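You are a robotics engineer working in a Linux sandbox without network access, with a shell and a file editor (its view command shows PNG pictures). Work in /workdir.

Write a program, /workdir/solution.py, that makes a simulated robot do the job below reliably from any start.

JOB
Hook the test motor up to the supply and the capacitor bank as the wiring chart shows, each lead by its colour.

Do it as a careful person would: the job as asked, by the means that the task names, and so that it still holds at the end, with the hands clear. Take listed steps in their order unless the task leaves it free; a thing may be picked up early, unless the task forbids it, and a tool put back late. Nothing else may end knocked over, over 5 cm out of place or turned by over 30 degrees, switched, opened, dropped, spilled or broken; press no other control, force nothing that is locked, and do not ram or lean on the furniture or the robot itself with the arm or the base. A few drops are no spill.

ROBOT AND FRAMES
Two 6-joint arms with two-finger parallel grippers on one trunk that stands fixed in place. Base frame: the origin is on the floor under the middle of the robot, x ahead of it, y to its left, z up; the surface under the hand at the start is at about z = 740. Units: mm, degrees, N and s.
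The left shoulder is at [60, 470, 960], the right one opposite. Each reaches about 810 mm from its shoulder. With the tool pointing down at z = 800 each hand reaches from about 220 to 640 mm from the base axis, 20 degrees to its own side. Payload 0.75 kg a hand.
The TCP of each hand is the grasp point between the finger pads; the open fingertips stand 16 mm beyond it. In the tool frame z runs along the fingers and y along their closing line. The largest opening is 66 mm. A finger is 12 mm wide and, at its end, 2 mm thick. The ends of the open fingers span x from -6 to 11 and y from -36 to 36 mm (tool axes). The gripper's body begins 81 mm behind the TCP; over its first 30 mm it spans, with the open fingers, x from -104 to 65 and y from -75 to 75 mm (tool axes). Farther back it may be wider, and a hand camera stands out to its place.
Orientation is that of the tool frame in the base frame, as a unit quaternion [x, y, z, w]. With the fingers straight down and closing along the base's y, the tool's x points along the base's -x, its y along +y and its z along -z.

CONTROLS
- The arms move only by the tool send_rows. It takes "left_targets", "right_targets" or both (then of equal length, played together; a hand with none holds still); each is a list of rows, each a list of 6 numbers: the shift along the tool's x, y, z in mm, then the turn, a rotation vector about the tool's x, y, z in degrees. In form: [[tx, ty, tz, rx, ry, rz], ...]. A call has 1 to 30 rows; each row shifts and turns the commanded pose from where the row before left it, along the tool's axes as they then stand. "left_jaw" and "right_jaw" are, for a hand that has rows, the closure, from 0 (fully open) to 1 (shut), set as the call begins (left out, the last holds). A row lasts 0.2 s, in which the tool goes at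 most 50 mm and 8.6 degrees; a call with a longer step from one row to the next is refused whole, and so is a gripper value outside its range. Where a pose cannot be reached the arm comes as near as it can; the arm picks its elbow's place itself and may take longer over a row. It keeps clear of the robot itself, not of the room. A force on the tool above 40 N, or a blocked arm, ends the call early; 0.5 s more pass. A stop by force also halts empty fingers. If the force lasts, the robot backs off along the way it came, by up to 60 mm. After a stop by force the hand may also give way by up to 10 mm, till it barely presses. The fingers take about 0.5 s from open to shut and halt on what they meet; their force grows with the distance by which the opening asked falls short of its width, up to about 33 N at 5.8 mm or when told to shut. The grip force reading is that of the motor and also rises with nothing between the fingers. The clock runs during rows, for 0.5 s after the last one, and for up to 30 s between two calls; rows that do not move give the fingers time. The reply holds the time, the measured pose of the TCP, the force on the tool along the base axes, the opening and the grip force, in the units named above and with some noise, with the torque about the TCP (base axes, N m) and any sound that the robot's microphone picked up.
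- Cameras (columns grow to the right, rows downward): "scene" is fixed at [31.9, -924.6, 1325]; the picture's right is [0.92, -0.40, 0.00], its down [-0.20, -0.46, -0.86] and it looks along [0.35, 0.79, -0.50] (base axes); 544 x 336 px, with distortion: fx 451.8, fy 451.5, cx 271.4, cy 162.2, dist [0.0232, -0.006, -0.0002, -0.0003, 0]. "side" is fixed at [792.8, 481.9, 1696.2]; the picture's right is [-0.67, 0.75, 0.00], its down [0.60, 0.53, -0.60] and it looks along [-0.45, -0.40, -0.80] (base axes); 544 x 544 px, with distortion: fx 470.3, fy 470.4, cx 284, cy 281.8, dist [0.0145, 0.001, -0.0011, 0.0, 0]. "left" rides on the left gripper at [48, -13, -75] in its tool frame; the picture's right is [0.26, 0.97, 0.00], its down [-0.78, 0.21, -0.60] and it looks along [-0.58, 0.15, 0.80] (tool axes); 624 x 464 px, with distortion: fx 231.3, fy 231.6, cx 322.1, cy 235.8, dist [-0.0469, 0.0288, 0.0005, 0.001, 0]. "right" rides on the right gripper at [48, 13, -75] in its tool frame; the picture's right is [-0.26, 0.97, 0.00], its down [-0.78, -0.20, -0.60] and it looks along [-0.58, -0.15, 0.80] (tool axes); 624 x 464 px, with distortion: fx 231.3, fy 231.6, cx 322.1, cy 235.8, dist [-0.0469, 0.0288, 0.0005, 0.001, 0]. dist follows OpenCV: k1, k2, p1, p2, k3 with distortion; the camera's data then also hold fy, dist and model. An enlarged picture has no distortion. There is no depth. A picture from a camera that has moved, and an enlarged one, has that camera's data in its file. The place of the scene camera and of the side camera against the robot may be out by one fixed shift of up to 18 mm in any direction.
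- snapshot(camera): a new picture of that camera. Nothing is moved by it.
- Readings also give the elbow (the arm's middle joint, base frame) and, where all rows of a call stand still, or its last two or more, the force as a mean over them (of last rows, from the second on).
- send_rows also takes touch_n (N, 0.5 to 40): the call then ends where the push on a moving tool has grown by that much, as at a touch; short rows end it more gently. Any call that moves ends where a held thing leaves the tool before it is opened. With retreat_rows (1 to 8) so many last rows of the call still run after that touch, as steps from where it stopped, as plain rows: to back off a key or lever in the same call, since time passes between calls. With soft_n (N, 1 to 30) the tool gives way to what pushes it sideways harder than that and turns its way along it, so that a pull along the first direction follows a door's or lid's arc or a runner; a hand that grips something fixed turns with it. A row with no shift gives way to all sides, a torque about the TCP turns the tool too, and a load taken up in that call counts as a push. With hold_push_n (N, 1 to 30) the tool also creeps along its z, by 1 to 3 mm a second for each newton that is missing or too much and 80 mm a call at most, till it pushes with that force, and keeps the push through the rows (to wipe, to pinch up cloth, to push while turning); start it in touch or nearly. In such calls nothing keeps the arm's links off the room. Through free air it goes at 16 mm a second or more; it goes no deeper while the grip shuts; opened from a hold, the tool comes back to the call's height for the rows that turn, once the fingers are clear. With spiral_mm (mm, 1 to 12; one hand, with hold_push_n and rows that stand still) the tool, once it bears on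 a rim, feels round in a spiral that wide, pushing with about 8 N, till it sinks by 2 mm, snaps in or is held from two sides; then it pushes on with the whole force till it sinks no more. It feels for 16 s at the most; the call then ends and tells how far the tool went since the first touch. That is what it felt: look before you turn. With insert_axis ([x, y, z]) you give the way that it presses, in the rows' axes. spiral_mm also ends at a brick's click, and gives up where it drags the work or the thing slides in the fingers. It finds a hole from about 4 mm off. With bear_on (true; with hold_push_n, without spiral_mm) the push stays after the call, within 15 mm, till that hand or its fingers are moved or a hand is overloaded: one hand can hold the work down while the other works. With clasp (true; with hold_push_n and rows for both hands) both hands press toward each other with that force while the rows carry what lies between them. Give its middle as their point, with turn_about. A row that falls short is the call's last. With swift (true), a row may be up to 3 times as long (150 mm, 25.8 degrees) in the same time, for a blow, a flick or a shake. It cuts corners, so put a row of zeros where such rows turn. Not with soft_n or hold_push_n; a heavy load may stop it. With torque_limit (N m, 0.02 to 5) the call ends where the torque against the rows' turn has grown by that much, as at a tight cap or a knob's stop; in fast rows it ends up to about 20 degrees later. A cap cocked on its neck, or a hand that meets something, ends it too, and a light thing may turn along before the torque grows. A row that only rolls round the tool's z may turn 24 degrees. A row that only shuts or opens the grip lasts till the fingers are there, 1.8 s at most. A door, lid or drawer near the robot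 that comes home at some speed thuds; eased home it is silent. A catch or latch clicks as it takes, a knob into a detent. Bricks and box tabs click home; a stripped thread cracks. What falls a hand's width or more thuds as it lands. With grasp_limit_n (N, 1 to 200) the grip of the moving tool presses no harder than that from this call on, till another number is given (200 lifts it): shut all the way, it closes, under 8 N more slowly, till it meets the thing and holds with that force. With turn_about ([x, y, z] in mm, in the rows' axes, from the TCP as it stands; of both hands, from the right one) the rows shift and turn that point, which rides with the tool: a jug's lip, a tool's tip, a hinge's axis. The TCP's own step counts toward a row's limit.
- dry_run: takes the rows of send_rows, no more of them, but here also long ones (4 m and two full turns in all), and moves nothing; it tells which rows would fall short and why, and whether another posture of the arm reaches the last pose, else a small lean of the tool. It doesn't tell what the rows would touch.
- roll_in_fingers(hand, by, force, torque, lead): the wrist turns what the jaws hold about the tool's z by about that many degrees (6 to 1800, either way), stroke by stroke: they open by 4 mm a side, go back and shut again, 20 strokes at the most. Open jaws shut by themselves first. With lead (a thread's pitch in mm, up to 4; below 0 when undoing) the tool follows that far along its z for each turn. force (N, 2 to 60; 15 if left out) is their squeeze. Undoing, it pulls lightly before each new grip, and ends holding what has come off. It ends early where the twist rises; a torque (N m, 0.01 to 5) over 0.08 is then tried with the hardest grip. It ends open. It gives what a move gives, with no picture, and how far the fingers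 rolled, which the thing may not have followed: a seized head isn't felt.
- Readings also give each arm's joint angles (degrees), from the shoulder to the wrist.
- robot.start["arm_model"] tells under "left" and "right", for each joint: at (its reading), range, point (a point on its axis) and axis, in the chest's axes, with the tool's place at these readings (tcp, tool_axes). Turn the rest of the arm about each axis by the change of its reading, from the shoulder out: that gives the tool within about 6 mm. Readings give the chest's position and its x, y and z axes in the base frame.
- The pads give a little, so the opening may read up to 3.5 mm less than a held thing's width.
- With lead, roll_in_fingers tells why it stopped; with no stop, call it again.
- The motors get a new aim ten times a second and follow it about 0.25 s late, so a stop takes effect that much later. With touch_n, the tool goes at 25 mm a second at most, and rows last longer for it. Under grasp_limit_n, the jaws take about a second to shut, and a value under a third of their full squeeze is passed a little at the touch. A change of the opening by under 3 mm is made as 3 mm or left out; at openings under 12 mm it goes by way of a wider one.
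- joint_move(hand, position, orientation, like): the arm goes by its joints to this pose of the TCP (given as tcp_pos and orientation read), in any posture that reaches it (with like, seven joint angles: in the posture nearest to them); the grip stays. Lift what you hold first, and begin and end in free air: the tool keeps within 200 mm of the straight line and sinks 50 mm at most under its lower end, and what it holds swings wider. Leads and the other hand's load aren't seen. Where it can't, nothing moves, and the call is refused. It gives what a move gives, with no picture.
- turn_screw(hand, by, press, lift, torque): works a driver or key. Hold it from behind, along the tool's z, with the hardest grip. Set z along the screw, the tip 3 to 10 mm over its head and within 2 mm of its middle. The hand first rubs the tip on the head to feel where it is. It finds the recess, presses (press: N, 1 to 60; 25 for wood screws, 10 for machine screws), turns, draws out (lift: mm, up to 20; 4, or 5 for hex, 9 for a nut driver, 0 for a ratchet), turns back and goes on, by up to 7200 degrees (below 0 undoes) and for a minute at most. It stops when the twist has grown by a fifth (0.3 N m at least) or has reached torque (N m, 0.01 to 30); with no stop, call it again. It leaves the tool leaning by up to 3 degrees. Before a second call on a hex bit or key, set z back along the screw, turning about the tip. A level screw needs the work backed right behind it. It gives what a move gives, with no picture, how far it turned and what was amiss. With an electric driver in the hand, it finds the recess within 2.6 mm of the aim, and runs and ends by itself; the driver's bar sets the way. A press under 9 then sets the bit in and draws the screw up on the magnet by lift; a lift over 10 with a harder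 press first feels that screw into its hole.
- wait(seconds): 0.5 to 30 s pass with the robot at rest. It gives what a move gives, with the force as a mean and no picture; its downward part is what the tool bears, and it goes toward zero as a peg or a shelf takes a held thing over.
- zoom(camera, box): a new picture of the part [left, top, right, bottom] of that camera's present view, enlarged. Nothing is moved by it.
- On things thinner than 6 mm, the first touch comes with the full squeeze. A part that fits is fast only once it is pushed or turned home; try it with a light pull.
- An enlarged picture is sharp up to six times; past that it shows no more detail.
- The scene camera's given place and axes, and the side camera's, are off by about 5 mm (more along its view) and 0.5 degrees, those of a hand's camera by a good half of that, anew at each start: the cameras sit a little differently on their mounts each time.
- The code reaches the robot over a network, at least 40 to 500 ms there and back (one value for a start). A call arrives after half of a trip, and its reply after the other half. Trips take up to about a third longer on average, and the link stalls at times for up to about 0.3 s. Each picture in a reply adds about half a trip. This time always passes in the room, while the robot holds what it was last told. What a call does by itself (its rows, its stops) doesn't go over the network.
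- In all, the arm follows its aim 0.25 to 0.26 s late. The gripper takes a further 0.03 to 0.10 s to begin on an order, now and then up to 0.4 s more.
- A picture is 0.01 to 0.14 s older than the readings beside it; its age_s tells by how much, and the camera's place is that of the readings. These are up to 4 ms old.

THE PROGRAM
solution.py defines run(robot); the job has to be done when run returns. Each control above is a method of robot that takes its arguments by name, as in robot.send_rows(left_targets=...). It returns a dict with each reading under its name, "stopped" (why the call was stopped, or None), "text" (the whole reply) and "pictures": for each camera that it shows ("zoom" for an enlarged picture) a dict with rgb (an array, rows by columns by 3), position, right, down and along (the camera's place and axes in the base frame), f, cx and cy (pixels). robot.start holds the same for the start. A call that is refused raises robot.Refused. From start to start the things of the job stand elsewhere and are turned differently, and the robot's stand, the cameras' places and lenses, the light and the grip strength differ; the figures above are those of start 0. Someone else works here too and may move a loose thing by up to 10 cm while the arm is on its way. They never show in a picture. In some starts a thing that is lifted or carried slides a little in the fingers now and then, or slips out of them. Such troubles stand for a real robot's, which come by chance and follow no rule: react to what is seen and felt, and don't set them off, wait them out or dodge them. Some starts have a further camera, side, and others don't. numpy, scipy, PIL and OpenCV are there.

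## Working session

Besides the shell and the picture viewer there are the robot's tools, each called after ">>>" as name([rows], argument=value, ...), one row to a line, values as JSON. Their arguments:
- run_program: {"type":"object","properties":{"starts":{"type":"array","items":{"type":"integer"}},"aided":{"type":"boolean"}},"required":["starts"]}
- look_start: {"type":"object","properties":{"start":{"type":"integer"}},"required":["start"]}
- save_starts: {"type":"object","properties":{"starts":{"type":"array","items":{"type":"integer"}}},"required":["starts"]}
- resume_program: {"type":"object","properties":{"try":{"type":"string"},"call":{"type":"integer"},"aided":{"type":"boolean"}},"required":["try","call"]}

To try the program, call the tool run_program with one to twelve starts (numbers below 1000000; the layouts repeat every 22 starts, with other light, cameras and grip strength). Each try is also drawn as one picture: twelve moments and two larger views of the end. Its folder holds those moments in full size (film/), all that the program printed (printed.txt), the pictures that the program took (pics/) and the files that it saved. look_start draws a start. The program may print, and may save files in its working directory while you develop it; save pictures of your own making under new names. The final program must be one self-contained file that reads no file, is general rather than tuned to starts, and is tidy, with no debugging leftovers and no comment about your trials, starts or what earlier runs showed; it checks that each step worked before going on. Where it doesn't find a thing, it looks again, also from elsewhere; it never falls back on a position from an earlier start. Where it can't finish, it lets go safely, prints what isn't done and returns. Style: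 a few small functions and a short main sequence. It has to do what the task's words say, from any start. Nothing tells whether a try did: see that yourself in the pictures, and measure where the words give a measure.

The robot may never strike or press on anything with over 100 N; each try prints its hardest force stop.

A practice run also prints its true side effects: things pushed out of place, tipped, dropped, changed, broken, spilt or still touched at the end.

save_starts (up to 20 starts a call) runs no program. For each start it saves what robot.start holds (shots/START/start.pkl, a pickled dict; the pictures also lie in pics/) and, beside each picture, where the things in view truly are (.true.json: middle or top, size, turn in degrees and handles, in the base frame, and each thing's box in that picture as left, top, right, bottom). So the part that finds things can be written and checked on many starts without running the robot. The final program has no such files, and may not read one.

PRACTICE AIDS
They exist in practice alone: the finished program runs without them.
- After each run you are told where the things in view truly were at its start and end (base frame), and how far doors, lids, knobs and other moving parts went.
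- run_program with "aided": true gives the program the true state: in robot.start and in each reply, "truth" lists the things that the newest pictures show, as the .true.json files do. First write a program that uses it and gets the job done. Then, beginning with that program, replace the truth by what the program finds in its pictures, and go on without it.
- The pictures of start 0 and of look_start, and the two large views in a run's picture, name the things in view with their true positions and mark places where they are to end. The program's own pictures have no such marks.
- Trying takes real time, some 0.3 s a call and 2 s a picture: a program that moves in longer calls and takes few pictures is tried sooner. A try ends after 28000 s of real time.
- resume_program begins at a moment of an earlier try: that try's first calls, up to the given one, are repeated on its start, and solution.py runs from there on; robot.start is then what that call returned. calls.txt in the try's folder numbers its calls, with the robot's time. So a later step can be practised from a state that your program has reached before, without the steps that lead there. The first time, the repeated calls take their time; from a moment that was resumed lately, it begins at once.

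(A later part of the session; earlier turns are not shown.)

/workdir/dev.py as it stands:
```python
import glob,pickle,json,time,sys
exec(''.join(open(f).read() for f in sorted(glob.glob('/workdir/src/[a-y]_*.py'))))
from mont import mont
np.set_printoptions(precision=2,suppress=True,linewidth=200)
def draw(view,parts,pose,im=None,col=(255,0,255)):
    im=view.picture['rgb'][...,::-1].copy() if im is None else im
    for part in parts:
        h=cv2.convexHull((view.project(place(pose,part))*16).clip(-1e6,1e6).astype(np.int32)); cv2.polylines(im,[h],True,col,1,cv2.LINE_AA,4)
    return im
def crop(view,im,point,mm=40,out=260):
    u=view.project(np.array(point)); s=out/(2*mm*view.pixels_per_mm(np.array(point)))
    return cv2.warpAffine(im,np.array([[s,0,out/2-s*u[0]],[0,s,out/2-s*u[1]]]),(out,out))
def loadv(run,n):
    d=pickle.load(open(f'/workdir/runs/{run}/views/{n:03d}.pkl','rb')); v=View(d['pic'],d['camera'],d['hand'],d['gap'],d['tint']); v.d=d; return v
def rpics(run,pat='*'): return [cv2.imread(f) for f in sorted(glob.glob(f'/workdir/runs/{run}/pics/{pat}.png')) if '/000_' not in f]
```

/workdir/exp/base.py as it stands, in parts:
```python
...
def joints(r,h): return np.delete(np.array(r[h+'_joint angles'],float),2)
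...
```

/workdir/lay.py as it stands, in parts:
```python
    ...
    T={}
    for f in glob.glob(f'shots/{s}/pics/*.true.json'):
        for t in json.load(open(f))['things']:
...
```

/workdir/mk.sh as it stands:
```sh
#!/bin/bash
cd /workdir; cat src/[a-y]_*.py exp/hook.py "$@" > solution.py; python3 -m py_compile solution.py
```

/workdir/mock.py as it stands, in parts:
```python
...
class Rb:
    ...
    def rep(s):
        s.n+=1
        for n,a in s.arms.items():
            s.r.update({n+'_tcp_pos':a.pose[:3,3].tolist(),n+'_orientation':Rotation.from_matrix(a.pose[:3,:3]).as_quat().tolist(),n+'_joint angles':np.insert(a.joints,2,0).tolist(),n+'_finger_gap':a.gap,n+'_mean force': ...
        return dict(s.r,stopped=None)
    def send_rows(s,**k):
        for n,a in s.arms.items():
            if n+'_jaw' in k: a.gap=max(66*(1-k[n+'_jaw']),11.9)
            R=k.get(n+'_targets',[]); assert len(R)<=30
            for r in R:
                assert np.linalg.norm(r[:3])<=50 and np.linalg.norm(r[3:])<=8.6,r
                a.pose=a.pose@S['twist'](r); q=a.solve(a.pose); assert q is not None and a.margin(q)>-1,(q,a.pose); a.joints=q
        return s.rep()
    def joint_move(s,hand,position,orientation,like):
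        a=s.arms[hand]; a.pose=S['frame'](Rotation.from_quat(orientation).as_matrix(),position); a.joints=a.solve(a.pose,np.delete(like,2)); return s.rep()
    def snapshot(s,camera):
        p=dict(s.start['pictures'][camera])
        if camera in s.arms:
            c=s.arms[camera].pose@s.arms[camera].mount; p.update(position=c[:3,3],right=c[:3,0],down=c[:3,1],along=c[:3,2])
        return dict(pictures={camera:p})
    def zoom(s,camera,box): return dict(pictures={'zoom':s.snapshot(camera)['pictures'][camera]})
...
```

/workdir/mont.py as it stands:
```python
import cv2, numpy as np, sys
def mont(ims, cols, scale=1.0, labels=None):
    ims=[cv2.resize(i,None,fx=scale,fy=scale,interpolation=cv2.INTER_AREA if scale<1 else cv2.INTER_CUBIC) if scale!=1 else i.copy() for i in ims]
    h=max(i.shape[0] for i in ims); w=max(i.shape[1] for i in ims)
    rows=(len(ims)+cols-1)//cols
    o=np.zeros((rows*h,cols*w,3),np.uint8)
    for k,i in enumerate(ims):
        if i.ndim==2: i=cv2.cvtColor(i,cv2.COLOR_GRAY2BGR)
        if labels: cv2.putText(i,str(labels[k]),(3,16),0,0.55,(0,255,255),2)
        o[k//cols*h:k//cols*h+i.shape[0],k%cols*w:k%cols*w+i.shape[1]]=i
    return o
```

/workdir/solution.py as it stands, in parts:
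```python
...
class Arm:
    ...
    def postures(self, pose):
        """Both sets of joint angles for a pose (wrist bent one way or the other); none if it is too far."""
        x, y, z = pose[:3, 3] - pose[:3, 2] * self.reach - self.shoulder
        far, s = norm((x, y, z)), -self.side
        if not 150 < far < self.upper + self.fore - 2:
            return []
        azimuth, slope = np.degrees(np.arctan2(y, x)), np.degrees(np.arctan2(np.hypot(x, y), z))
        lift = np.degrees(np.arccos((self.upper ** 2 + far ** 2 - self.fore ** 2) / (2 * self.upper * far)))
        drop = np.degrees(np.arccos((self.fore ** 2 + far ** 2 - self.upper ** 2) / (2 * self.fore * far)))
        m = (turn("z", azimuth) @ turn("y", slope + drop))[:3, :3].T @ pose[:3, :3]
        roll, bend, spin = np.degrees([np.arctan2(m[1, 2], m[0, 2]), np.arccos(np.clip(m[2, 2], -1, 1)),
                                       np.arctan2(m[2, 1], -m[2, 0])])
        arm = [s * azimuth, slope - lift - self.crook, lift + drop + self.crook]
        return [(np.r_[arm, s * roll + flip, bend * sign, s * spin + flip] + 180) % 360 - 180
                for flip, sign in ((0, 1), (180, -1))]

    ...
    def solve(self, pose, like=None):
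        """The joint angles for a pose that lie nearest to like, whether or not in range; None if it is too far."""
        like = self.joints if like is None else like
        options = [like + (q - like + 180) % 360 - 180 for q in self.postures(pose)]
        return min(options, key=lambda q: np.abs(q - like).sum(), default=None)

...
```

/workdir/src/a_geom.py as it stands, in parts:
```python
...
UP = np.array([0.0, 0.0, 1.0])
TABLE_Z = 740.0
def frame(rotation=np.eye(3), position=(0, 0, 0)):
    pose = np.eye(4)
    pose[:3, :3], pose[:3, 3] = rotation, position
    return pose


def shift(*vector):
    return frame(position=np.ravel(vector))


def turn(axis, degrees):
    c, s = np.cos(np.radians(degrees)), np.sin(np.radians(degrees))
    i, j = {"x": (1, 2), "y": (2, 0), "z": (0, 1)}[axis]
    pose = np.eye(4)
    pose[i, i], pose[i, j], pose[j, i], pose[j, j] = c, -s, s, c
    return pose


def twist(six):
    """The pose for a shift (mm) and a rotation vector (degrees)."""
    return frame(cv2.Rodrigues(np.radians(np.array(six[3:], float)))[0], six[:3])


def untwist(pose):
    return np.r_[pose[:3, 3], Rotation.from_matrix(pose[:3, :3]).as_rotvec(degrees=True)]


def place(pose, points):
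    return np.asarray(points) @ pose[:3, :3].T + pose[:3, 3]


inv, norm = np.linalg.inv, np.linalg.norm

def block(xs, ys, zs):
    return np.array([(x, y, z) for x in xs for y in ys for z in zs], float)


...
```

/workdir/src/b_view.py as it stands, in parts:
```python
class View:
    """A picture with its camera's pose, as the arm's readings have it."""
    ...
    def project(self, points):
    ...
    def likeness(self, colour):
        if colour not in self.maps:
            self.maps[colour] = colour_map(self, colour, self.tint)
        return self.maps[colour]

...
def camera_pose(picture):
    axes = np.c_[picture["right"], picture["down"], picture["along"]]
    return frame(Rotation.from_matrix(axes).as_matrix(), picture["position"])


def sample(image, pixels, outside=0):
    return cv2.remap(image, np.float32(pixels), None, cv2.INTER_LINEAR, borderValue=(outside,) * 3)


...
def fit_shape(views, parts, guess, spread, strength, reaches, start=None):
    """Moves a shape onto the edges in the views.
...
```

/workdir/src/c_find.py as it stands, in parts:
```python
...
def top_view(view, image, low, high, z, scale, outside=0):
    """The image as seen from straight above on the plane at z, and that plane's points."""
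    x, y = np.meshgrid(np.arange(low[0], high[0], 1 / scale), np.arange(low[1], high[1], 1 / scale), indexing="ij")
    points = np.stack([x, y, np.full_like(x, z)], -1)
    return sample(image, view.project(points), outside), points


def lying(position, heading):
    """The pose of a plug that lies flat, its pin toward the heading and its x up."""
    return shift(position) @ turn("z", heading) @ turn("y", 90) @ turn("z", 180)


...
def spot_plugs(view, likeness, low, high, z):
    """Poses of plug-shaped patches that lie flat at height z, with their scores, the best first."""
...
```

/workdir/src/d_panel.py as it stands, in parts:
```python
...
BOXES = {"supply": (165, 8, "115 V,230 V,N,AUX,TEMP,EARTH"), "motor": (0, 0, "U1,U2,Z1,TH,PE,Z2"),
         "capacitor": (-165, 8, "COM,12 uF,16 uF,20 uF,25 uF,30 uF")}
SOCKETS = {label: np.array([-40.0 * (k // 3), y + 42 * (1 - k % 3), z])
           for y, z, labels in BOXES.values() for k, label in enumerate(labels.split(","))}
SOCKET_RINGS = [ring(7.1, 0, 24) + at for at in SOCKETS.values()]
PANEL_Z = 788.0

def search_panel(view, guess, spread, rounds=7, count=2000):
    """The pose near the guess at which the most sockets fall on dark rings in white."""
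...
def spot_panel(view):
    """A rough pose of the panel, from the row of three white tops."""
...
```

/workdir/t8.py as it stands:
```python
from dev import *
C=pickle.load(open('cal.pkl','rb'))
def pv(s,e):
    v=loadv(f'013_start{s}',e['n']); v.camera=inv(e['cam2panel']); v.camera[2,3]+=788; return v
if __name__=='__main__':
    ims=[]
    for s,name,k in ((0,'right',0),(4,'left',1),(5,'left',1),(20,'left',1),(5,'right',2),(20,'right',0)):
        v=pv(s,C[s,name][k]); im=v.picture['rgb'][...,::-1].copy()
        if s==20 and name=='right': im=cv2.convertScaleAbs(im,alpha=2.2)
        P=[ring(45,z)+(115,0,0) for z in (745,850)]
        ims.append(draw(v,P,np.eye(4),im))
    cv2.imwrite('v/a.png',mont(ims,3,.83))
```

View /workdir/v/a.png

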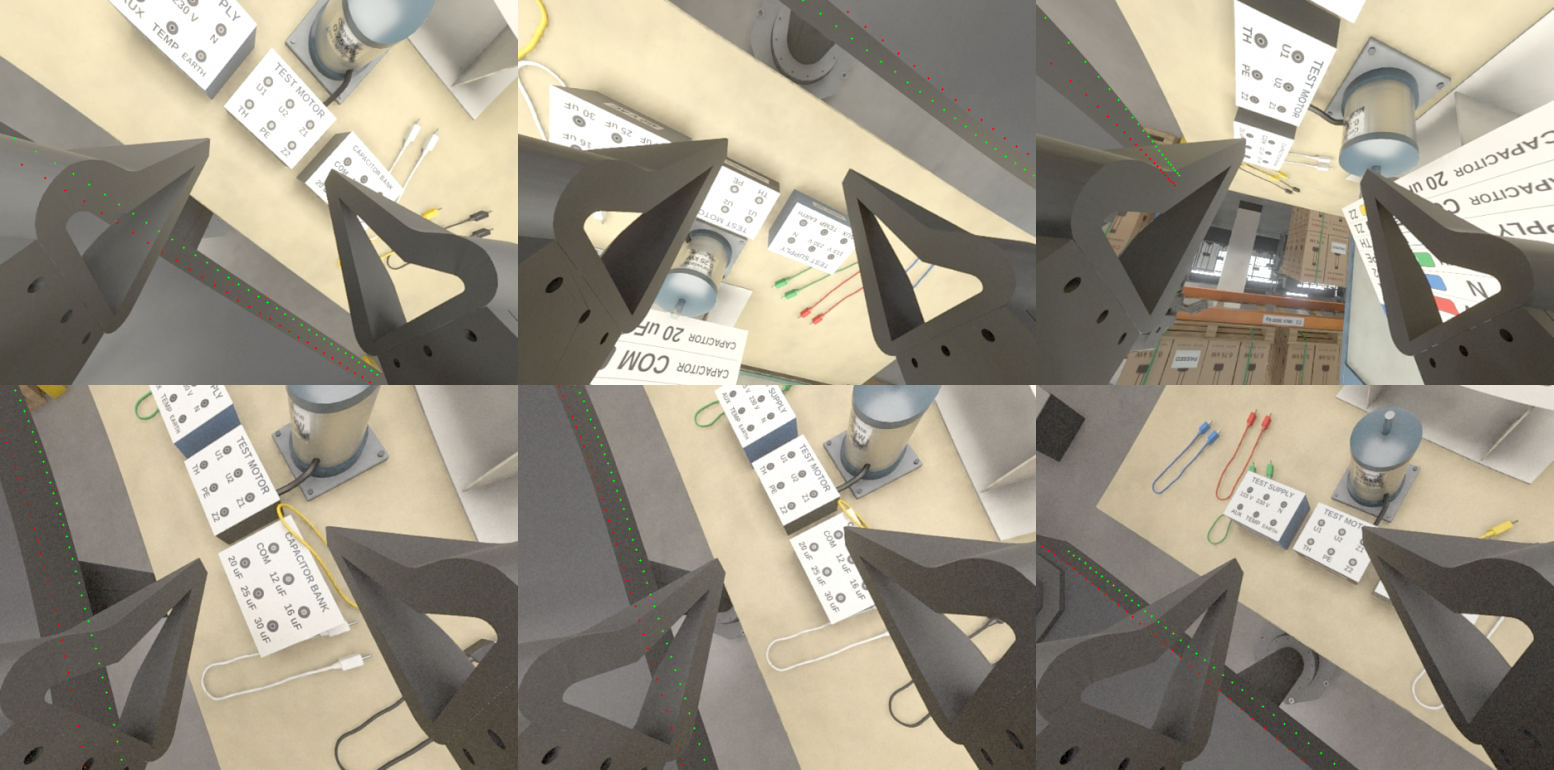

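```bash
cd /workdir
cp -r src src_old
cat > src/e_arm.py <<'E'


# How far each joint comes to rest from its command (degrees), and its stiffness (N m per radian).
SAG = np.array([0.0, 1.0, 0.4, 0.0, 0.2, 0.0])
SLACK = np.array([0.12, 0.7, 0.35, 0.0, 0.2, 0.0])
STIFFNESS = np.array([60.0, 230.0, 250.0, 70.0, 135.0, 30.0])


class Arm:
    """One arm with its camera. Joint angles are as read; poses are true ones, once the arm is calibrated."""

    def __init__(self, robot, name):
        self.robot, self.name, self.side = robot, name, 1 if name == "left" else -1
        model = robot.start["arm_model"][name]
        shoulder, elbow, wrist = (np.array(model["point"][k]) for k in (1, 3, 5))
        self.shoulder = shoulder + np.round(robot.start["chest position"])
        self.upper, self.fore, self.reach = norm(elbow - shoulder), norm(wrist - elbow), norm(model["tcp"] - wrist)
        self.crook = np.degrees(np.arccos((elbow - shoulder)[2] / self.upper)) * np.sign(
            (elbow - shoulder)[:2] @ (wrist - shoulder)[:2]) - model["at"][1]
        self.low, self.high = np.delete(np.array(model["range"]), 2, 0).T
        self.errors, self.tint, self.heard = np.zeros(12), None, ""
        self.read(robot.start)
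        self.command = self.joints - SAG
        self.given_mount = inv(self.chain(self.joints)) @ camera_pose(robot.start["pictures"][name])

    def read(self, reply):
        name = self.name
        pose = frame(Rotation.from_quat(reply[name + "_orientation"]).as_matrix(), reply[name + "_tcp_pos"])
        self.joints = self.sharpen(np.delete(np.array(reply[name + "_joint angles"], float), 2), pose)
        self.gap = reply[name + "_finger_gap"]
        self.force = np.array(reply.get(name + "_mean force", reply[name + "_wrist_force"]))
        self.heard += "".join(line for line in reply["text"].splitlines() if line.startswith("heard"))
        self.reply = reply

    @property
    def pose(self):
        return self.forward(self.joints)

    @property
    def mount(self):
        return self.given_mount @ twist(self.errors[6:])

    def chain(self, q):
        s = -self.side
        base = shift(self.shoulder) @ turn("z", s * q[0])
        elbow = base @ turn("y", q[1] + self.crook) @ shift(0, 0, self.upper) @ turn("y", q[2] - self.crook)
        wrist = elbow @ shift(0, 0, self.fore) @ turn("z", s * q[3]) @ turn("y", q[4]) @ turn("z", s * q[5])
        return wrist @ shift(0, 0, self.reach)

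    def forward(self, q):
        return self.chain(q + self.errors[:6])

    def jacobian(self, q, point=np.eye(4)):
        """How a frame that rides on the tool shifts and turns along its own axes, per degree of each joint."""
        back = inv(self.chain(q) @ point)
        return np.array([untwist(back @ self.chain(q + 0.01 * e) @ point) for e in np.eye(6)]).T / 0.01

    def sharpen(self, q, pose):
        """Rounded joint angles, refined by the pose that was read with them."""
        slope = self.jacobian(q)
        return q + np.linalg.solve(slope.T @ slope + np.eye(6), slope.T @ untwist(inv(self.chain(q)) @ pose))

    def postures(self, pose, margin=4):
        """The sets of joint angles that reach a pose, with the wrist bent one way or the other."""
        x, y, z = pose[:3, 3] - pose[:3, 2] * self.reach - self.shoulder
        far, s = norm((x, y, z)), -self.side
        if not 150 < far < self.upper + self.fore - margin:
            return []
        azimuth, slope = np.degrees(np.arctan2(y, x)), np.degrees(np.arctan2(np.hypot(x, y), z))
        lift = np.degrees(np.arccos((self.upper ** 2 + far ** 2 - self.fore ** 2) / (2 * self.upper * far)))
        drop = np.degrees(np.arccos((self.fore ** 2 + far ** 2 - self.upper ** 2) / (2 * self.fore * far)))
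        m = (turn("z", azimuth) @ turn("y", slope + drop))[:3, :3].T @ pose[:3, :3]
        roll, bend, spin = np.degrees([np.arctan2(m[1, 2], m[0, 2]), np.arccos(np.clip(m[2, 2], -1, 1)),
                                       np.arctan2(m[2, 1], -m[2, 0])])
        arm = [s * azimuth, slope - lift - self.crook, lift + drop + self.crook]
        both = [wrap(np.r_[arm, s * roll + flip, bend * sign, s * spin + flip] - self.errors[:6])
                for flip, sign in ((0, 1), (180, -1))]
        return [q for q in both if np.minimum(q - self.low, self.high - q).min() > margin and abs(q[4]) > 1.5 * margin]

    def toward(self, pose, q=None, point=np.eye(4), weights=(1, 1, 1, 3, 3, 3)):
        """The joint angles near q that bring a frame riding on the tool as close as they can to a pose."""
        q = self.joints if q is None else q
        weights, effort = np.array(weights, float), np.diag([0.1, 0.1, 0.1, 0.3, 0.3, 0.3]) ** 2
        for _ in range(6):
            slope = self.jacobian(q + self.errors[:6], point) * weights[:, None]
            miss = untwist(inv(self.forward(q) @ point) @ pose) * weights
            step = np.linalg.solve(slope.T @ slope + effort, slope.T @ miss)
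            q = np.clip(q + step / max(np.abs(step).max() / 15, 1), self.low + 1, self.high - 1)
            if np.abs(step).max() < 0.05:
                break
        return q

    def displaced(self, q, vector):
        """These joint angles with the tool moved by a vector and the wrist's joints as they are."""
        goal, q = self.forward(q)[:3, 3] + vector, q.copy()
        for _ in range(6):
            pose = self.forward(q)
            slope = pose[:3, :3] @ self.jacobian(q + self.errors[:6])[:3, :3]
            q[:3] += np.linalg.solve(slope.T @ slope + 0.05 * np.eye(3), slope.T @ (goal - pose[:3, 3])).clip(-15, 15)
            q[2] = max(q[2], self.crook + 10)
        return q

    def send(self, rows, jaw=None, **options):
        if jaw is not None:
            options[self.name + "_jaw"] = jaw
        self.read(self.robot.send_rows(**{self.name + "_targets": np.array(rows, float).tolist()}, **options))
        return self.reply["stopped"]

    def drive(self, commands, speed, **options):
        """Takes the command through these joint angles in rows; tells why it stopped, if it did."""
        rows = []
        for end in commands:
            line = np.linspace(self.command, end, 9)
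            steps = np.array([untwist(inv(self.chain(a)) @ self.chain(b)) for a, b in zip(line, line[1:])])
            pace = max(norm(steps[:, :3], axis=1).max() / speed * 5, norm(steps[:, 3:], axis=1).max() / 8,
                       np.abs(line[1] - line[0]).max() / 12)
            poses = [self.chain(q) for q in np.linspace(self.command, end, int(8 * pace) + 2)]
            rows += [untwist(inv(a) @ b) for a, b in zip(poses, poses[1:])]
            self.command = end
        for part in np.array_split(rows, (len(rows) + 27) // 28):
            if self.send(np.vstack([part, np.zeros((2, 6))]), **options):
                self.command = self.joints - SAG
                return self.reply["stopped"]

    def move(self, *path, speed=200, **options):
        """Goes through these joint angles, commanding each joint past the last by what will hold it back."""
        before = path[-2] if len(path) > 1 else self.joints
        way = path[-1] - before
        last = np.where((np.abs(way) < 0.04) & (len(path) == 1), self.command, path[-1] - SAG + np.sign(way) * SLACK)
        stopped = self.drive([q - SAG for q in path[:-1]] + [last], speed, **options)
        self.note_lag(before)
        return stopped

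    def note_lag(self, before):
        """Brings the remembered command in line with where the free arm has come to rest."""
        way, lag = self.joints - before, self.joints - self.command - SAG
        self.command = self.joints - SAG - np.where(np.abs(way) > 0.1, -np.sign(way) * SLACK, lag.clip(-SLACK, SLACK))

    def swing(self, q):
        """Goes to these joint angles by the joints, which can also turn the wrist over."""
        pose, before = self.chain(q - SAG), self.joints
        self.read(self.robot.joint_move(hand=self.name, position=pose[:3, 3].tolist(), like=np.insert(q, 2, 0).tolist(),
                                        orientation=Rotation.from_matrix(pose[:3, :3]).as_quat().tolist()))
        self.command = q - SAG
        self.note_lag(before)

    def settle(self, pose, point=np.eye(4), within=1.0, speed=80, tries=4):
        """Brings a frame that rides on the tool to a nearby pose; gives the distance that is left."""
        for _ in range(tries):
            self.move(self.toward(pose, point=point), speed=speed)
            miss = norm((self.pose @ point - pose)[:3, 3])
            if miss < within:
                break
        return miss

    def grip(self, gap):
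        self.send(np.zeros((3, 6)), jaw=float(np.clip(1 - gap / 66, 0, 1)))

    def look(self, point=None, width=None):
        """A picture from the hand's camera; with a point, enlarged to so many mm around it."""
        if point is None:
            picture = self.robot.snapshot(camera=self.name)["pictures"][self.name]
        else:
            whole = self.robot.start["pictures"][self.name]
            size = np.array(whole["rgb"].shape[1::-1])
            local = place(inv(self.pose @ self.mount), point)
            half = size * np.clip(whole["f"] * width / max(local[2], 30) / size[1], 1 / 6, 1) / 2
            middle = np.clip(whole["f"] * local[:2] / max(local[2], 30) + (whole["cx"], whole["cy"]), half, size - half)
            box = np.r_[middle - half, middle + half].round().astype(int).tolist()
            picture = self.robot.zoom(camera=self.name, box=box)["pictures"]["zoom"]
        self.joints = self.sharpen(self.joints, camera_pose(picture) @ inv(self.given_mount))
        return View(picture, self.pose @ self.mount, self.pose, self.gap, self.tint)
E
python3 - <<'E'
s=open('/workdir/src/a_geom.py').read()
s=s.replace('''inv, norm = np''','''def wrap(degrees):
    return (degrees + 180) % 360 - 180


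def azimuth(vector):
    return np.degrees(np.arctan2(vector[1], vector[0]))


inv, norm = np''')
s=s.replace('''    return np.r_[pose[:3, 3], Rotation.from_matrix(pose[:3, :3]).as_rotvec(degrees=True)]''','''    return np.concatenate([pose[:3, 3], Rotation.from_matrix(pose[:3, :3]).as_rotvec(degrees=True)])''')
open('/workdir/src/a_geom.py','w').write(s)
s=open('/workdir/src/e_arm.py').read()
s=s.replace('azimuth, slope = np.degrees(np.arctan2(y, x)), np','waist, slope = azimuth((x, y)), np').replace('turn("z", azimuth)','turn("z", waist)').replace('[s * azimuth,','[s * waist,')
open('/workdir/src/e_arm.py','w').write(s)
E
python3 - <<'E'
import sys; sys.path.insert(0,'/workdir')
from dev import *
class Rb: start=pickle.load(open('/workdir/shots/0/start.pkl','rb'))
a=Arm(Rb,'left'); p=Rb.start['pictures']['left']; print({k:v for k,v in p.items() if k!='rgb'}); print(untwist(a.given_mount))
for f in (lambda:a.chain(a.joints),lambda:a.jacobian(a.joints),lambda:a.postures(a.pose),lambda:a.displaced(a.joints,UP*-50),lambda:untwist(a.given_mount)):
    t=time.time(); [f() for _ in range(100)]; print((time.time()-t)*10,'ms')
for s in (0,1,2,3):
    Rb.start=pickle.load(open(f'/workdir/shots/{s}/start.pkl','rb'))
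    for n in ('left','right'): a=Arm(Rb,n); print(untwist(a.given_mount),a.shoulder,round(a.upper,2),round(a.fore,2),round(a.reach,2),round(a.crook,2))
E
```

```text
{'position': array([ 282.5,  113.4, 1130.9]), 'right': array([-0.25,  0.97,  0.01]), 'down': array([0.78, 0.2 , 0.59]), 'along': array([ 0.57,  0.16, -0.81]), 'f': 231.3, 'cx': 322.1, 'cy': 235.8, 'fy': 231.6, 'dist': array([-0.05,  0.03,  0.  ,  0.  ,  0.  ]), 'model': 'radial', 'age_s': 0.053}
[ 47.72 -13.37 -74.71 -31.15 -23.88  72.42]
0.045027732849121094 ms
0.5677103996276855 ms
0.10921955108642578 ms
3.9107203483581543 ms
0.03427267074584961 ms
[ 47.72 -13.37 -74.71 -31.15 -23.88  72.42] [ 60. 470. 960.] 305.87 300.0 199.82 11.22
[ 47.68  12.16 -73.33 -25.6  -33.34 100.83] [  60. -470.  960.] 305.82 299.99 199.73 11.23
[ 47.42 -13.2  -74.65 -31.08 -24.03  72.28] [ 60. 470. 960.] 305.84 300.03 199.83 11.22
[ 47.59  12.94 -73.48 -25.65 -33.48 100.75] [  60. -470.  960.] 305.84 300.06 199.72 11.22
[ 47.97 -13.22 -74.79 -31.2  -23.94  72.49] [ 60. 470. 960.] 305.87 299.96 199.72 11.23
[ 47.61  12.5  -73.65 -25.72 -33.34 100.85] [  60. -470.  960.] 305.83 300.05 199.73 11.22
[ 47.77 -12.61 -74.7  -31.17 -23.97  72.3 ] [ 60. 470. 960.] 305.86 299.98 199.73 11.22
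[ 47.66  13.01 -73.9  -25.68 -33.45 100.71] [  60. -470.  960.] 305.82 300.01 199.72 11.23
```

```bash
cd /workdir; python3 - <<'E'
s=open('/workdir/src/e_arm.py').read()
s=s.replace('''        self.given_mount = inv(self.chain(self.joints)) @ camera_pose(robot.start["pictures"][name])

    def read(self, reply):
        name = self.name
        pose = frame(Rotation.from_quat(reply[name + "_orientation"]).as_matrix(), reply[name + "_tcp_pos"])
        self.joints = self.sharpen(np.delete(np.array(reply[name + "_joint angles"], float), 2), pose)
''','''        self.given_mount = inv(self.read_pose) @ camera_pose(robot.start["pictures"][name])

    def read(self, reply):
        name = self.name
        self.read_pose = frame(Rotation.from_quat(reply[name + "_orientation"]).as_matrix(), reply[name + "_tcp_pos"])
        self.joints = self.sharpen(np.delete(np.array(reply[name + "_joint angles"], float), 2), self.read_pose)
''')
open('/workdir/src/e_arm.py','w').write(s)
E
python3 - <<'E'
import sys; sys.path.insert(0,'/workdir')
from dev import *
U=pickle.load(open('/workdir/U2.pkl','rb'))
class Rb: pass
for s in (0,1):
    Rb.start=pickle.load(open(f'/workdir/shots/{s}/start.pkl','rb'))
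    for n in ('left','right'): a=Arm(Rb,n); print(untwist(a.given_mount),untwist(inv(a.chain(a.joints))@a.read_pose))
print(glob.glob('/workdir/shots/0/*')+glob.glob('/workdir/shots/0/pics/*')); 
print(open(glob.glob('/workdir/shots/0/pics/*side.true.json')[0]).read()[:700])
E
```

```text
[ 47.64 -13.34 -74.76 -31.1  -23.85  72.46] [ 0.   -0.   -0.   -0.   -0.06 -0.03]
[ 47.59  12.16 -73.39 -25.52 -33.3  100.8 ] [ 0.   -0.    0.01 -0.02 -0.07  0.03]
[ 47.29 -13.19 -74.74 -31.01 -23.96  72.32] [ 0.    0.01  0.01  0.   -0.1  -0.02]
[ 47.51  12.99 -73.53 -25.57 -33.48 100.75] [-0.    0.    0.01 -0.04 -0.06 -0.01]
['/workdir/shots/0/start.pkl', '/workdir/shots/0/pics', '/workdir/shots/0/pics/000_scene.png', '/workdir/shots/0/pics/000_left.json', '/workdir/shots/0/pics/000_left.png', '/workdir/shots/0/pics/000_side.true.json', '/workdir/shots/0/pics/000_scene.json', '/workdir/shots/0/pics/000_scene.true.json', '/workdir/shots/0/pics/000_right.true.json', '/workdir/shots/0/pics/000_right.png', '/workdir/shots/0/pics/000_left.true.json', '/workdir/shots/0/pics/000_side.json', '/workdir/shots/0/pics/000_right.json', '/workdir/shots/0/pics/000_side.png']
{"time_s": 0.0, "things": [{"name": "red test lead", "centre": [278.0, 359.0, 745.0], "corners": [[375.0, 320.0, 746.0], [383.0, 366.0, 747.0], [192.0, 385.0, 743.0], [190.0, 353.0, 746.0]], "top_z": 747.0, "box": [367, 341, 439, 405]}, {"name": "red test plug", "centre": [412.0, 359.0, 747.0], "size": [13.0, 13.0, 42.0], "yaw": -103.0, "tilt": 90, "foot_top_z": [740.0, 753.0], "box": [364, 404, 383, 419]}, {"name": "red test plug", "centre": [404.0, 315.0, 746.0], "size": [13.0, 13.0, 42.0], "yaw": -98.0, "tilt": 90, "foot_top_z": [740.0, 753.0], "box": [350, 387, 368, 404]}, {"name": "blue test lead", "centre": [292.0, 400.0,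 744.0], "corners": [[235.0, 333.0, 742.0], [397.0, 440.0, 747.0]
```

```bash
cd /workdir; cat > t12.py <<'E'
from dev import *
U=pickle.load(open('U2.pkl','rb')); A={}
im=np.full((600,1500,3),255,np.uint8)
def px(p): return (int(750-p[1]*1.1),int(340-p[0]*1.1))
for b in ([-68,95,36,235],[-66,-66,34,66],[-68,-235,36,-95],[75,-65,200,65],[200,-270,300,270]): cv2.rectangle(im,px(b[:2]),px(b[2:]),(0,0,0),1)
col=dict(red=(0,0,255),blue=(255,0,0),green=(0,160,0),white=(170,170,170),black=(0,0,0),yellow=(0,200,255))
for s in range(22):
    T={}
    for f in glob.glob(f'shots/{s}/pics/*.true.json'):
        for t in json.load(open(f))['things']:
            if 'plug' in t['name']: T[t['name'].split()[0],tuple(t['centre'])]=t
    A[s]=[]
    for (c,p),t in T.items():
        P=lying(p,t['yaw']+90)@shift(0,0,-7); A[s].append((c,P)); q=P[:3,3]-U[s]
        cv2.line(im,px(q-P[:3,2]*14),px(q+P[:3,2]*14),col[c],3); cv2.putText(im,str(s),px(q+P[:3,2]*20),0,.35,col[c])
        if p[2]>749 or t.get('tilt')!=90: print(s,c,p,t.get('tilt'))
    print(s,len(T),end='; ')
pickle.dump(A,open('plugs.pkl','wb')); cv2.imwrite('v/a.png',im[:480])
E
python3 t12.py
```

```text
0 10; 1 10; 2 10; 3 10; 4 10; 5 10; 6 10; 7 white (555.0, -292.0, 747.0) 88
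7 10; 8 10; 9 10; 10 10; 11 10; 12 10; 13 white (525.0, -292.0, 747.0) 89
13 10; 14 10; 15 10; 16 10; 17 white (483.0, -242.0, 747.0) 88
17 10; 18 red (438.0, 348.0, 747.0) 89
18 10; 19 10; 20 10; 21 green (532.0, 391.0, 747.0) 88
21 10; 
```

View /workdir/v/a.png

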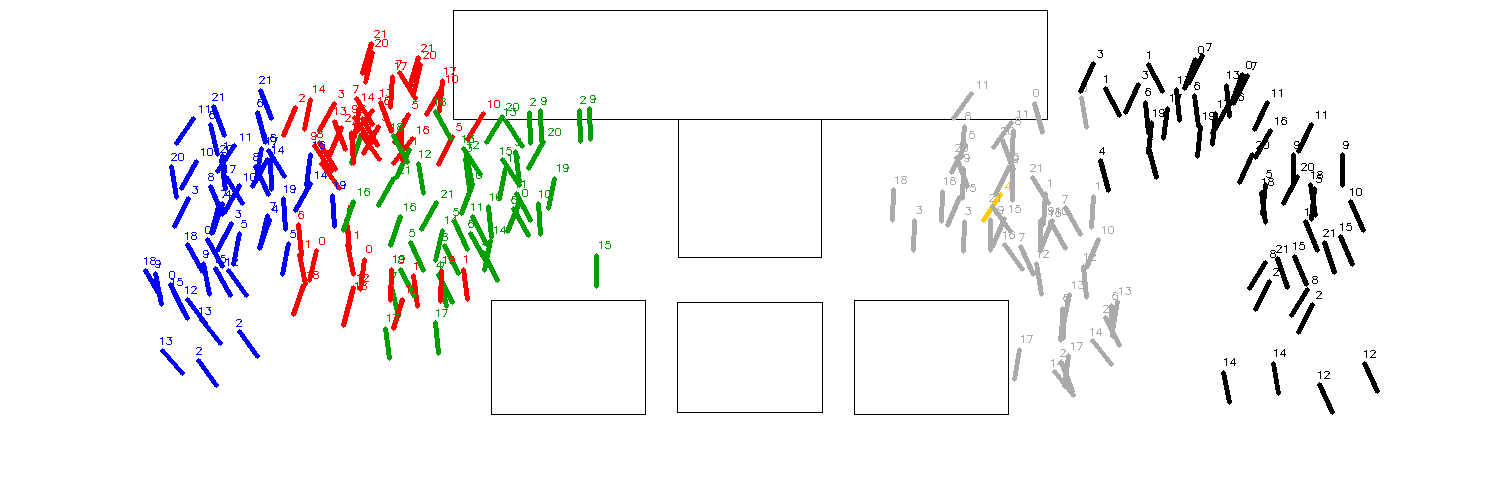

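```bash
cd /workdir; cat > t13.py <<'E'
from dev import *
from t8 import pv,C
# board plane by photo-consistency
for s,(x0,y0,yaw) in {0:(224,45,7.8),4:(266,-28,-10.6)}.items():
    V=[pv(s,e) for n in('left','right') for e in C[s,n] if (e['sh']>.7).sum()>=12]
    B=shift(x0,y0,740)@turn('z',yaw); res=[]
    uu,vv=np.meshgrid(np.arange(-240,240,3.),np.arange(0,480,3.))
    def rect(v,d,sl):
        P=place(B@shift(d,0,0)@turn('y',sl),np.stack([0*uu,uu,vv],-1)); u=v.project(P); im=sample(v.tones[...,2]-v.tint[2],u,np.nan); im[(sample(v.hid,u,1)>0)|((P-v.camera[:3,3])@v.camera[:3,2]<40)]=np.nan; return im
    for v in V: v.hid=ndimage.maximum_filter(v.hidden,31)
    for d in range(-100,40,10):
        for sl in range(15,46,5):
            S=np.array([rect(v,d,sl) for v in V]); res.append((np.nanmean(np.nanstd(S[:,50:110,25:135],0)),d,sl))
    res.sort(); print(s,res[:3]); _,d,sl=res[0]
    m=np.nan_to_num(np.nanmedian([rect(v,d,sl) for v in V],0)); im=cv2.resize((np.exp(m)*140).clip(0,255).astype(np.uint8)[::-1,::-1],None,fx=3,fy=3)
    for k in range(0,480,50): cv2.putText(im,str(k),(0,480-k),0,.5,255)
    cv2.imwrite(f'v/b{s}.png',im)
cv2.imwrite('v/a.png',mont([cv2.imread(f'v/b{s}.png') for s in(0,4)],2))
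E
python3 t13.py 2>/dev/null
```

```text
0 [(np.float32(0.19643416), 10, 15), (np.float32(0.1993578), 20, 15), (np.float32(0.20022672), -40, 25)]
4 [(np.float32(0.22956404), 10, 15), (np.float32(0.23248759), -10, 20), (np.float32(0.2340125), -20, 20)]
```

View /workdir/v/a.png

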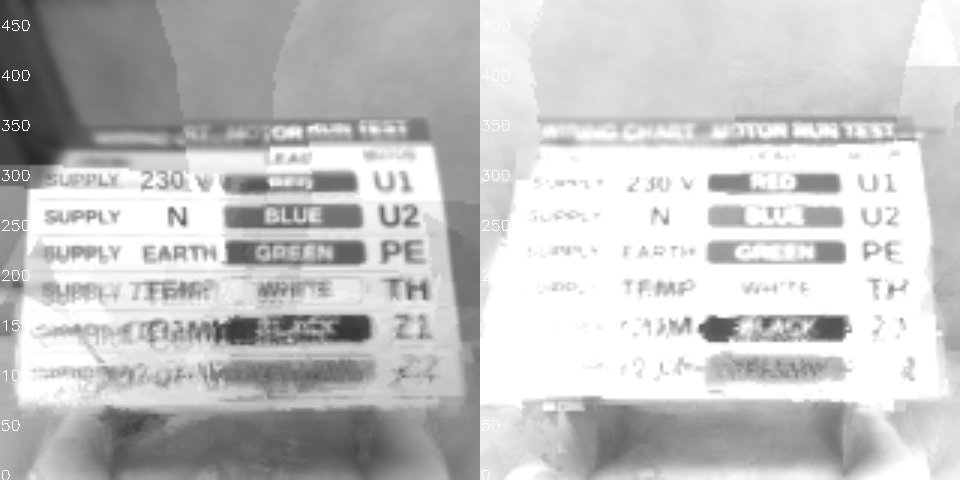

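```bash
cd /workdir; cat > src/f_bench.py <<'E'


def hand_pose(heading, lean):
    """The hand pointing down and leaning toward a heading, with its camera on that side."""
    return turn("z", heading) @ turn("y", 180 - lean) @ turn("z", 180)


def hand_points(gap):
    """Points on the outside of the hand, in the tool frame."""
    levels = ((16.5, -5.5, 1.5), (-2, -9, 9), (-20, -13, 17), (-33, -15, 30), (-50, -22, 33), (-70, -22, 33))
    finger = np.vstack([block((6, back), (gap / 2, gap / 2 + thick), (z,)) for z, back, thick in levels])
    return np.vstack([finger, finger * (1, -1, 1), block((40, 52, 64), (-26, 0, 26), (-64, -80, -100)),
                      block((-25, 25), range(-75, 76, 15), (-78, -111)),
                      block((-104, -80, -55), (-26, 0, 26), (-86, -130)),
                      block((-32, 32), (-32, 32), (-140, -170, -200, -230))])


class Bench:
    """What is known of the bench: where the panel stands, and which sockets hold a plug."""

    def __init__(self, arms):
        self.arms, self.panel, self.sightings, self.filled = arms, None, [], {}
        self.chart_front = {1: 205.0, -1: 205.0}

    @property
    def table(self):
        return self.panel[2, 3] - BOX_HEIGHT

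    def solids(self, cords=0):
        """The lower and upper corners of all that stands on the bench, in the panel's frame."""
        floor = -BOX_HEIGHT
        solids = [((-67, y - 69, floor), (35, y + 69, z)) for y, z, _ in BOXES.values()]
        solids += [((35, -65, floor), (202, 65, -20)), ((86, -50, floor), (188, 50, 100))]
        for side, front in self.chart_front.items():
            y = sorted((0, 265 * side))
            solids += [((front + 0.5 * max(top - 90, 0), y[0], floor), (600, y[1], top)) for top in (90, 170, 250, 330)]
        solids += [(SOCKETS[name] - (8 + cords, 8 + cords, 0), SOCKETS[name] + (8 + cords, 8 + cords, 38 + cords))
                   for name in self.filled]
        return np.array(solids, float)

    def distance(self, points, cords=0):
        """How far each point is from the things on the bench and from the robot's own platform."""
        solids, local = self.solids(cords), place(inv(self.panel), points)[..., None, :]
        outside = np.maximum(solids[:, 0] - local, local - solids[:, 1])
        things = (norm(outside.clip(0), axis=-1) + outside.max(-1).clip(None, 0)).min(-1)
        return np.minimum(things, np.maximum(points[..., 0] - 172, points[..., 2] - 832))

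    def room(self, pose, gap, cords=0):
        """The room that is left round a hand at this pose; the fingertips may reach the table."""
        local = hand_points(gap)
        points = place(pose, local)
        above = np.where(local[:, 2] > -30, np.inf, points[:, 2] - self.table)
        return (np.minimum(self.distance(points, cords), above) - 0.04 * norm(local, axis=1)).min()

    def path_room(self, arm, path, gap, cords=0):
        poses = [arm.forward(q) for a, b in zip(path, path[1:])
                 for q in np.linspace(a, b, int(np.abs((b - a) * (3, 3, 3, 1, 1, 1)).max() / 8) + 2)[1:]]
        return min(min(self.room(pose, gap, cords), pose[2, 3] - self.table) for pose in poses)

    def sight_panel(self, arm, view, doubt):
        """Finds the panel in a picture, near where it is expected, and keeps what the picture tells."""
        guess = search_panel(view, self.panel, np.array([3, 3, 3, 1, 1, 1]) * doubt) if doubt > 0.6 else self.panel
        pose, shares = fit_shape([view], SOCKET_RINGS, guess, np.array([4, 4, 4, 1.5, 1.5, 1.5]) * doubt,
                                 dark_edge, [2.5, 1.5, 0.7])
        centres = np.array(list(SOCKETS.values()))[shares > 0.7]
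        if len(centres) >= (8 if doubt > 0.6 else 4):
            rays = place(inv(view.camera) @ pose, centres)
            self.sightings.append((arm.name, arm.joints, centres, rays / norm(rays, axis=1)[:, None]))
            return pose

    def calibrate(self):
        """Finds the joints' offsets, the cameras' seats and the panel's place that agree with all sightings."""
        spread = np.r_[np.tile([1.2, 0.5, 0.7, 3, 2.5, 3, 2.5, 2.5, 2.5, 0.3, 0.3, 0.3], 2), 50, 50, 2, 5]
        prior = np.r_[np.zeros(24), self.panel[:2, 3], PANEL_Z, 0]

        def misses(x):
            self.arms["left"].errors, self.arms["right"].errors = x[:12], x[12:24]
            self.panel = shift(x[24:27]) @ turn("z", x[27])
            cameras = [self.arms[name].forward(q) @ self.arms[name].mount for name, q, _, _ in self.sightings]
            seen = [place(inv(camera) @ self.panel, s[2]) for camera, s in zip(cameras, self.sightings)]
            return np.concatenate([(x - prior) / spread] + [(at / norm(at, axis=1)[:, None] - s[3]).ravel() / 0.004
                                                            for at, s in zip(seen, self.sightings)])

        start = np.r_[self.arms["left"].errors, self.arms["right"].errors, self.panel[:3, 3], azimuth(self.panel[:, 0])]
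        best = least_squares(misses, start, x_scale=spread, loss="soft_l1", f_scale=2, ftol=1e-4, max_nfev=30).x
        return np.sqrt(np.mean(misses(best)[len(best):] ** 2))


def viewpoints(bench, arm, target, distance, turns):
    """Clear postures from which the camera has the target in the open part of its picture, the nearest first."""
    found = []
    for heading, lean in turns:
        pose = hand_pose(heading, lean)
        pose[:3, 3] = target - place(pose, arm.mount[:3, 3] + distance * np.array([-0.31, 0.06 * arm.side, 0.95]))
        if pose[2, 3] > bench.table + 60 and bench.room(pose, 66, cords=40) > 25:
            found += arm.postures(pose, margin=8)
    return sorted(found, key=lambda q: np.abs(q - arm.joints).sum())


def home(arm):
    return max(arm.postures(shift(280, 540 * arm.side, 1040) @ hand_pose(180, 0)), key=lambda q: q[4])


def travel(bench, arm, goal):
    """Takes the empty hand to a posture, over whatever is in the way."""
    start = arm.joints
    up, down = (arm.displaced(q, UP * max(bench.table + 190 - arm.forward(q)[2, 3], 0)) for q in (start, goal))
    least = min(bench.room(arm.forward(q), arm.gap, cords=30) for q in (start, goal))
    for path in ([goal], [up, goal], [down, goal], [up, down, goal], [up, home(arm), down, goal]):
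        if bench.path_room(arm, [start] + path, arm.gap, cords=30) >= min(least - 1, 25):
            break
    for q in path:
        if np.abs(q - arm.joints).max() < 1:
            continue
        if q[4] * arm.joints[4] > 0 and np.abs(q - arm.joints).max() < 70:
            arm.move(q, speed=240)
        else:
            arm.swing(q)


def get_bearings(bench):
    """Finds the panel, and calibrates both arms on it from a round of viewpoints."""
    for arm in bench.arms.values():
        arm.swing(home(arm))
        view = arm.look()
        ground = top_view(view, view.tones, (280, 560 * arm.side - 260), (420, 560 * arm.side + 260), TABLE_Z, 0.2)[0]
        arm.tint = np.median(ground.reshape(-1, 3), axis=0)
    for arm in bench.arms.values():
        if bench.panel is None:
            arm.swing(max(arm.postures(shift(330, 110 * arm.side, 1040) @ hand_pose(180, 5)), key=lambda q: q[4]))
            bench.panel = spot_panel(arm.look())
        seen = 0
        for heading, lean, distance in CALIBRATION_VIEWS:
            target = place(bench.panel, (-20, 80 * arm.side, 0))
            turns = [((heading + change) * arm.side, lean) for change in (0, -20, 20)]
            for q in viewpoints(bench, arm, target, distance, turns)[:1]:
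                travel(bench, arm, q)
                if bench.sight_panel(arm, arm.look(), doubt=3 if seen < 3 else 1) is not None:
                    seen += 1
                    bench.calibrate()
        travel(bench, arm, home(arm))


CALIBRATION_VIEWS = [(-160, 10, 270), (-160, -15, 220), (-100, 20, 230), (-60, 45, 260), (-20, 20, 200),
                     (20, 40, 240), (70, 10, 220), (140, -10, 260)]
E
python3 - <<'E'
s=open('/workdir/src/d_panel.py').read()
s=s.replace("PANEL_Z = 788.0","BOX_HEIGHT = 48.0\nPANEL_Z = TABLE_Z + BOX_HEIGHT")
open('/workdir/src/d_panel.py','w').write(s)
E
cat > exp/hook.py <<'E'

# ---- dev hooks
import pickle,sys,os,time
np.set_printoptions(precision=1,suppress=True,linewidth=200)
_log=open('log.txt','w',buffering=1); _views=[]; _state={'calls':0,'bench':None}
def log(*a): print(*a,file=_log)
_look=Arm.look
def _look2(self,*a,**k):
    v=_look(self,*a,**k); os.makedirs('views',exist_ok=True); v.n=len(_views); b=_state['bench']
    pickle.dump(dict(pic=v.picture,camera=v.camera,hand=v.hand,gap=v.gap,tint=v.tint,arm=self.name,q=self.joints,cmd=self.command,mount=self.mount,clock=self.reply['clock'],args=a,
        panel=b and b.panel,filled=b and dict(b.filled),caller=sys._getframe(1).f_code.co_name),open('views/%03d.pkl'%v.n,'wb')); _views.append(1)
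    return v
Arm.look=_look2
_binit=Bench.__init__
def _binit2(self,*a): _binit(self,*a); _state['bench']=self
Bench.__init__=_binit2
_cal=Bench.calibrate
def _cal2(self):
    r=_cal(self); log('cal',len(self.sightings),len(self.sightings[-1][2]),'rms %.2f'%r,self.arms[self.sightings[-1][0]].errors,untwist(self.panel)[[0,1,2,5]]); return r
Bench.calibrate=_cal2
E
cat > exp/e5.py <<'E'
def run(robot):
    arms={n:Arm(robot,n) for n in('left','right')}; bench=Bench(arms); get_bearings(bench)
    log('clock',arms['right'].reply['clock'],len(_views))
    for a in arms.values():
        for x,y in ((110,330),(60,500)):
            V=viewpoints(bench,a,place(bench.panel,(x,y*a.side,-48)),300,[(h,l) for h in range(0,360,30) for l in (18,35)])
            if not V: log('no view',x,y); continue
            travel(bench,a,V[0]); v=a.look(); log('survey',v.n,a.joints)
            for c in (('red','blue','green') if a.side>0 else ('white','black','yellow')):
                F=spot_plugs(v,v.likeness(c),place(bench.panel,(-200,-700,0))[:2],place(bench.panel,(290,700,0))[:2],bench.table+8)
                log(c,[(round(s,2),p[:2,3].round().tolist()) for s,p in F[:4]])
                if y==330:
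                    for s,p in F[:2]: w=a.look(p[:3,3],90); log(' zoom',w.n); a.__dict__.setdefault('c',{}).setdefault(c,[]).append(p)
        for c,P in a.__dict__.get('c',{}).items():
            for p in P[:1]:
                h=azimuth(p[:,2])
                for dh,lean,d in ((0,35,170),(0,35,125),(70,35,140),(-70,10,140)):
                    T=hand_pose(h+dh,lean); T[:3,3]=p[:3,3]+UP*(d-90)
                    Q=sorted(a.postures(T),key=lambda q:np.abs(q-a.joints).sum())
                    if Q and bench.room(T,66)>5:
                        travel(bench,a,Q[0]); w=a.look(p[:3,3],65); log(' close',c,w.n)
        travel(bench,a,home(a))
E
./mk.sh exp/e5.py; sed -i 's/        return dict(s.r,stopped=None)/        return dict(s.r,stopped=None,text="")/' mock.py
cat > t14.py <<'E'
from dev import *
U=pickle.load(open('U2.pkl','rb'))
class Rb: start=pickle.load(open('shots/0/start.pkl','rb'))
arms={n:Arm(Rb,n) for n in('left','right')}; b=Bench(arms)
for s in (0,3,4,8,9,14,17):
    b.panel=shift(U[s][0],U[s][1],788)
    for a in arms.values():
        a.joints=home(a); o=[]; J=[]
        for heading, lean, distance in CALIBRATION_VIEWS:
            V=viewpoints(b,a,place(b.panel,(-20,80*a.side,0)),distance,[((heading+c)*a.side,lean) for c in(0,-20,20)])
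            o.append('ok' if V else '--')
            if V: a.joints=V[0]
        print(s,a.name,o)
E
python3 t14.py
```

```text
0 left ['ok', 'ok', 'ok', 'ok', 'ok', 'ok', 'ok', 'ok']
0 right ['ok', 'ok', 'ok', 'ok', 'ok', 'ok', 'ok', 'ok']
3 left ['--', 'ok', 'ok', 'ok', 'ok', 'ok', '--', 'ok']
3 right ['ok', 'ok', 'ok', 'ok', 'ok', 'ok', 'ok', 'ok']
4 left ['--', 'ok', 'ok', 'ok', 'ok', 'ok', '--', 'ok']
4 right ['ok', 'ok', 'ok', 'ok', 'ok', 'ok', 'ok', 'ok']
8 left ['ok', 'ok', 'ok', 'ok', 'ok', 'ok', 'ok', 'ok']
8 right ['--', 'ok', 'ok', 'ok', 'ok', 'ok', '--', 'ok']
9 left ['ok', 'ok', 'ok', 'ok', 'ok', 'ok', 'ok', 'ok']
9 right ['ok', 'ok', 'ok', 'ok', 'ok', 'ok', 'ok', 'ok']
14 left ['--', 'ok', 'ok', 'ok', 'ok', 'ok', '--', 'ok']
14 right ['--', 'ok', 'ok', 'ok', 'ok', 'ok', '--', 'ok']
17 left ['ok', 'ok', 'ok', 'ok', 'ok', 'ok', 'ok', 'ok']
17 right ['--', 'ok', 'ok', 'ok', 'ok', 'ok', '--', 'ok']
```

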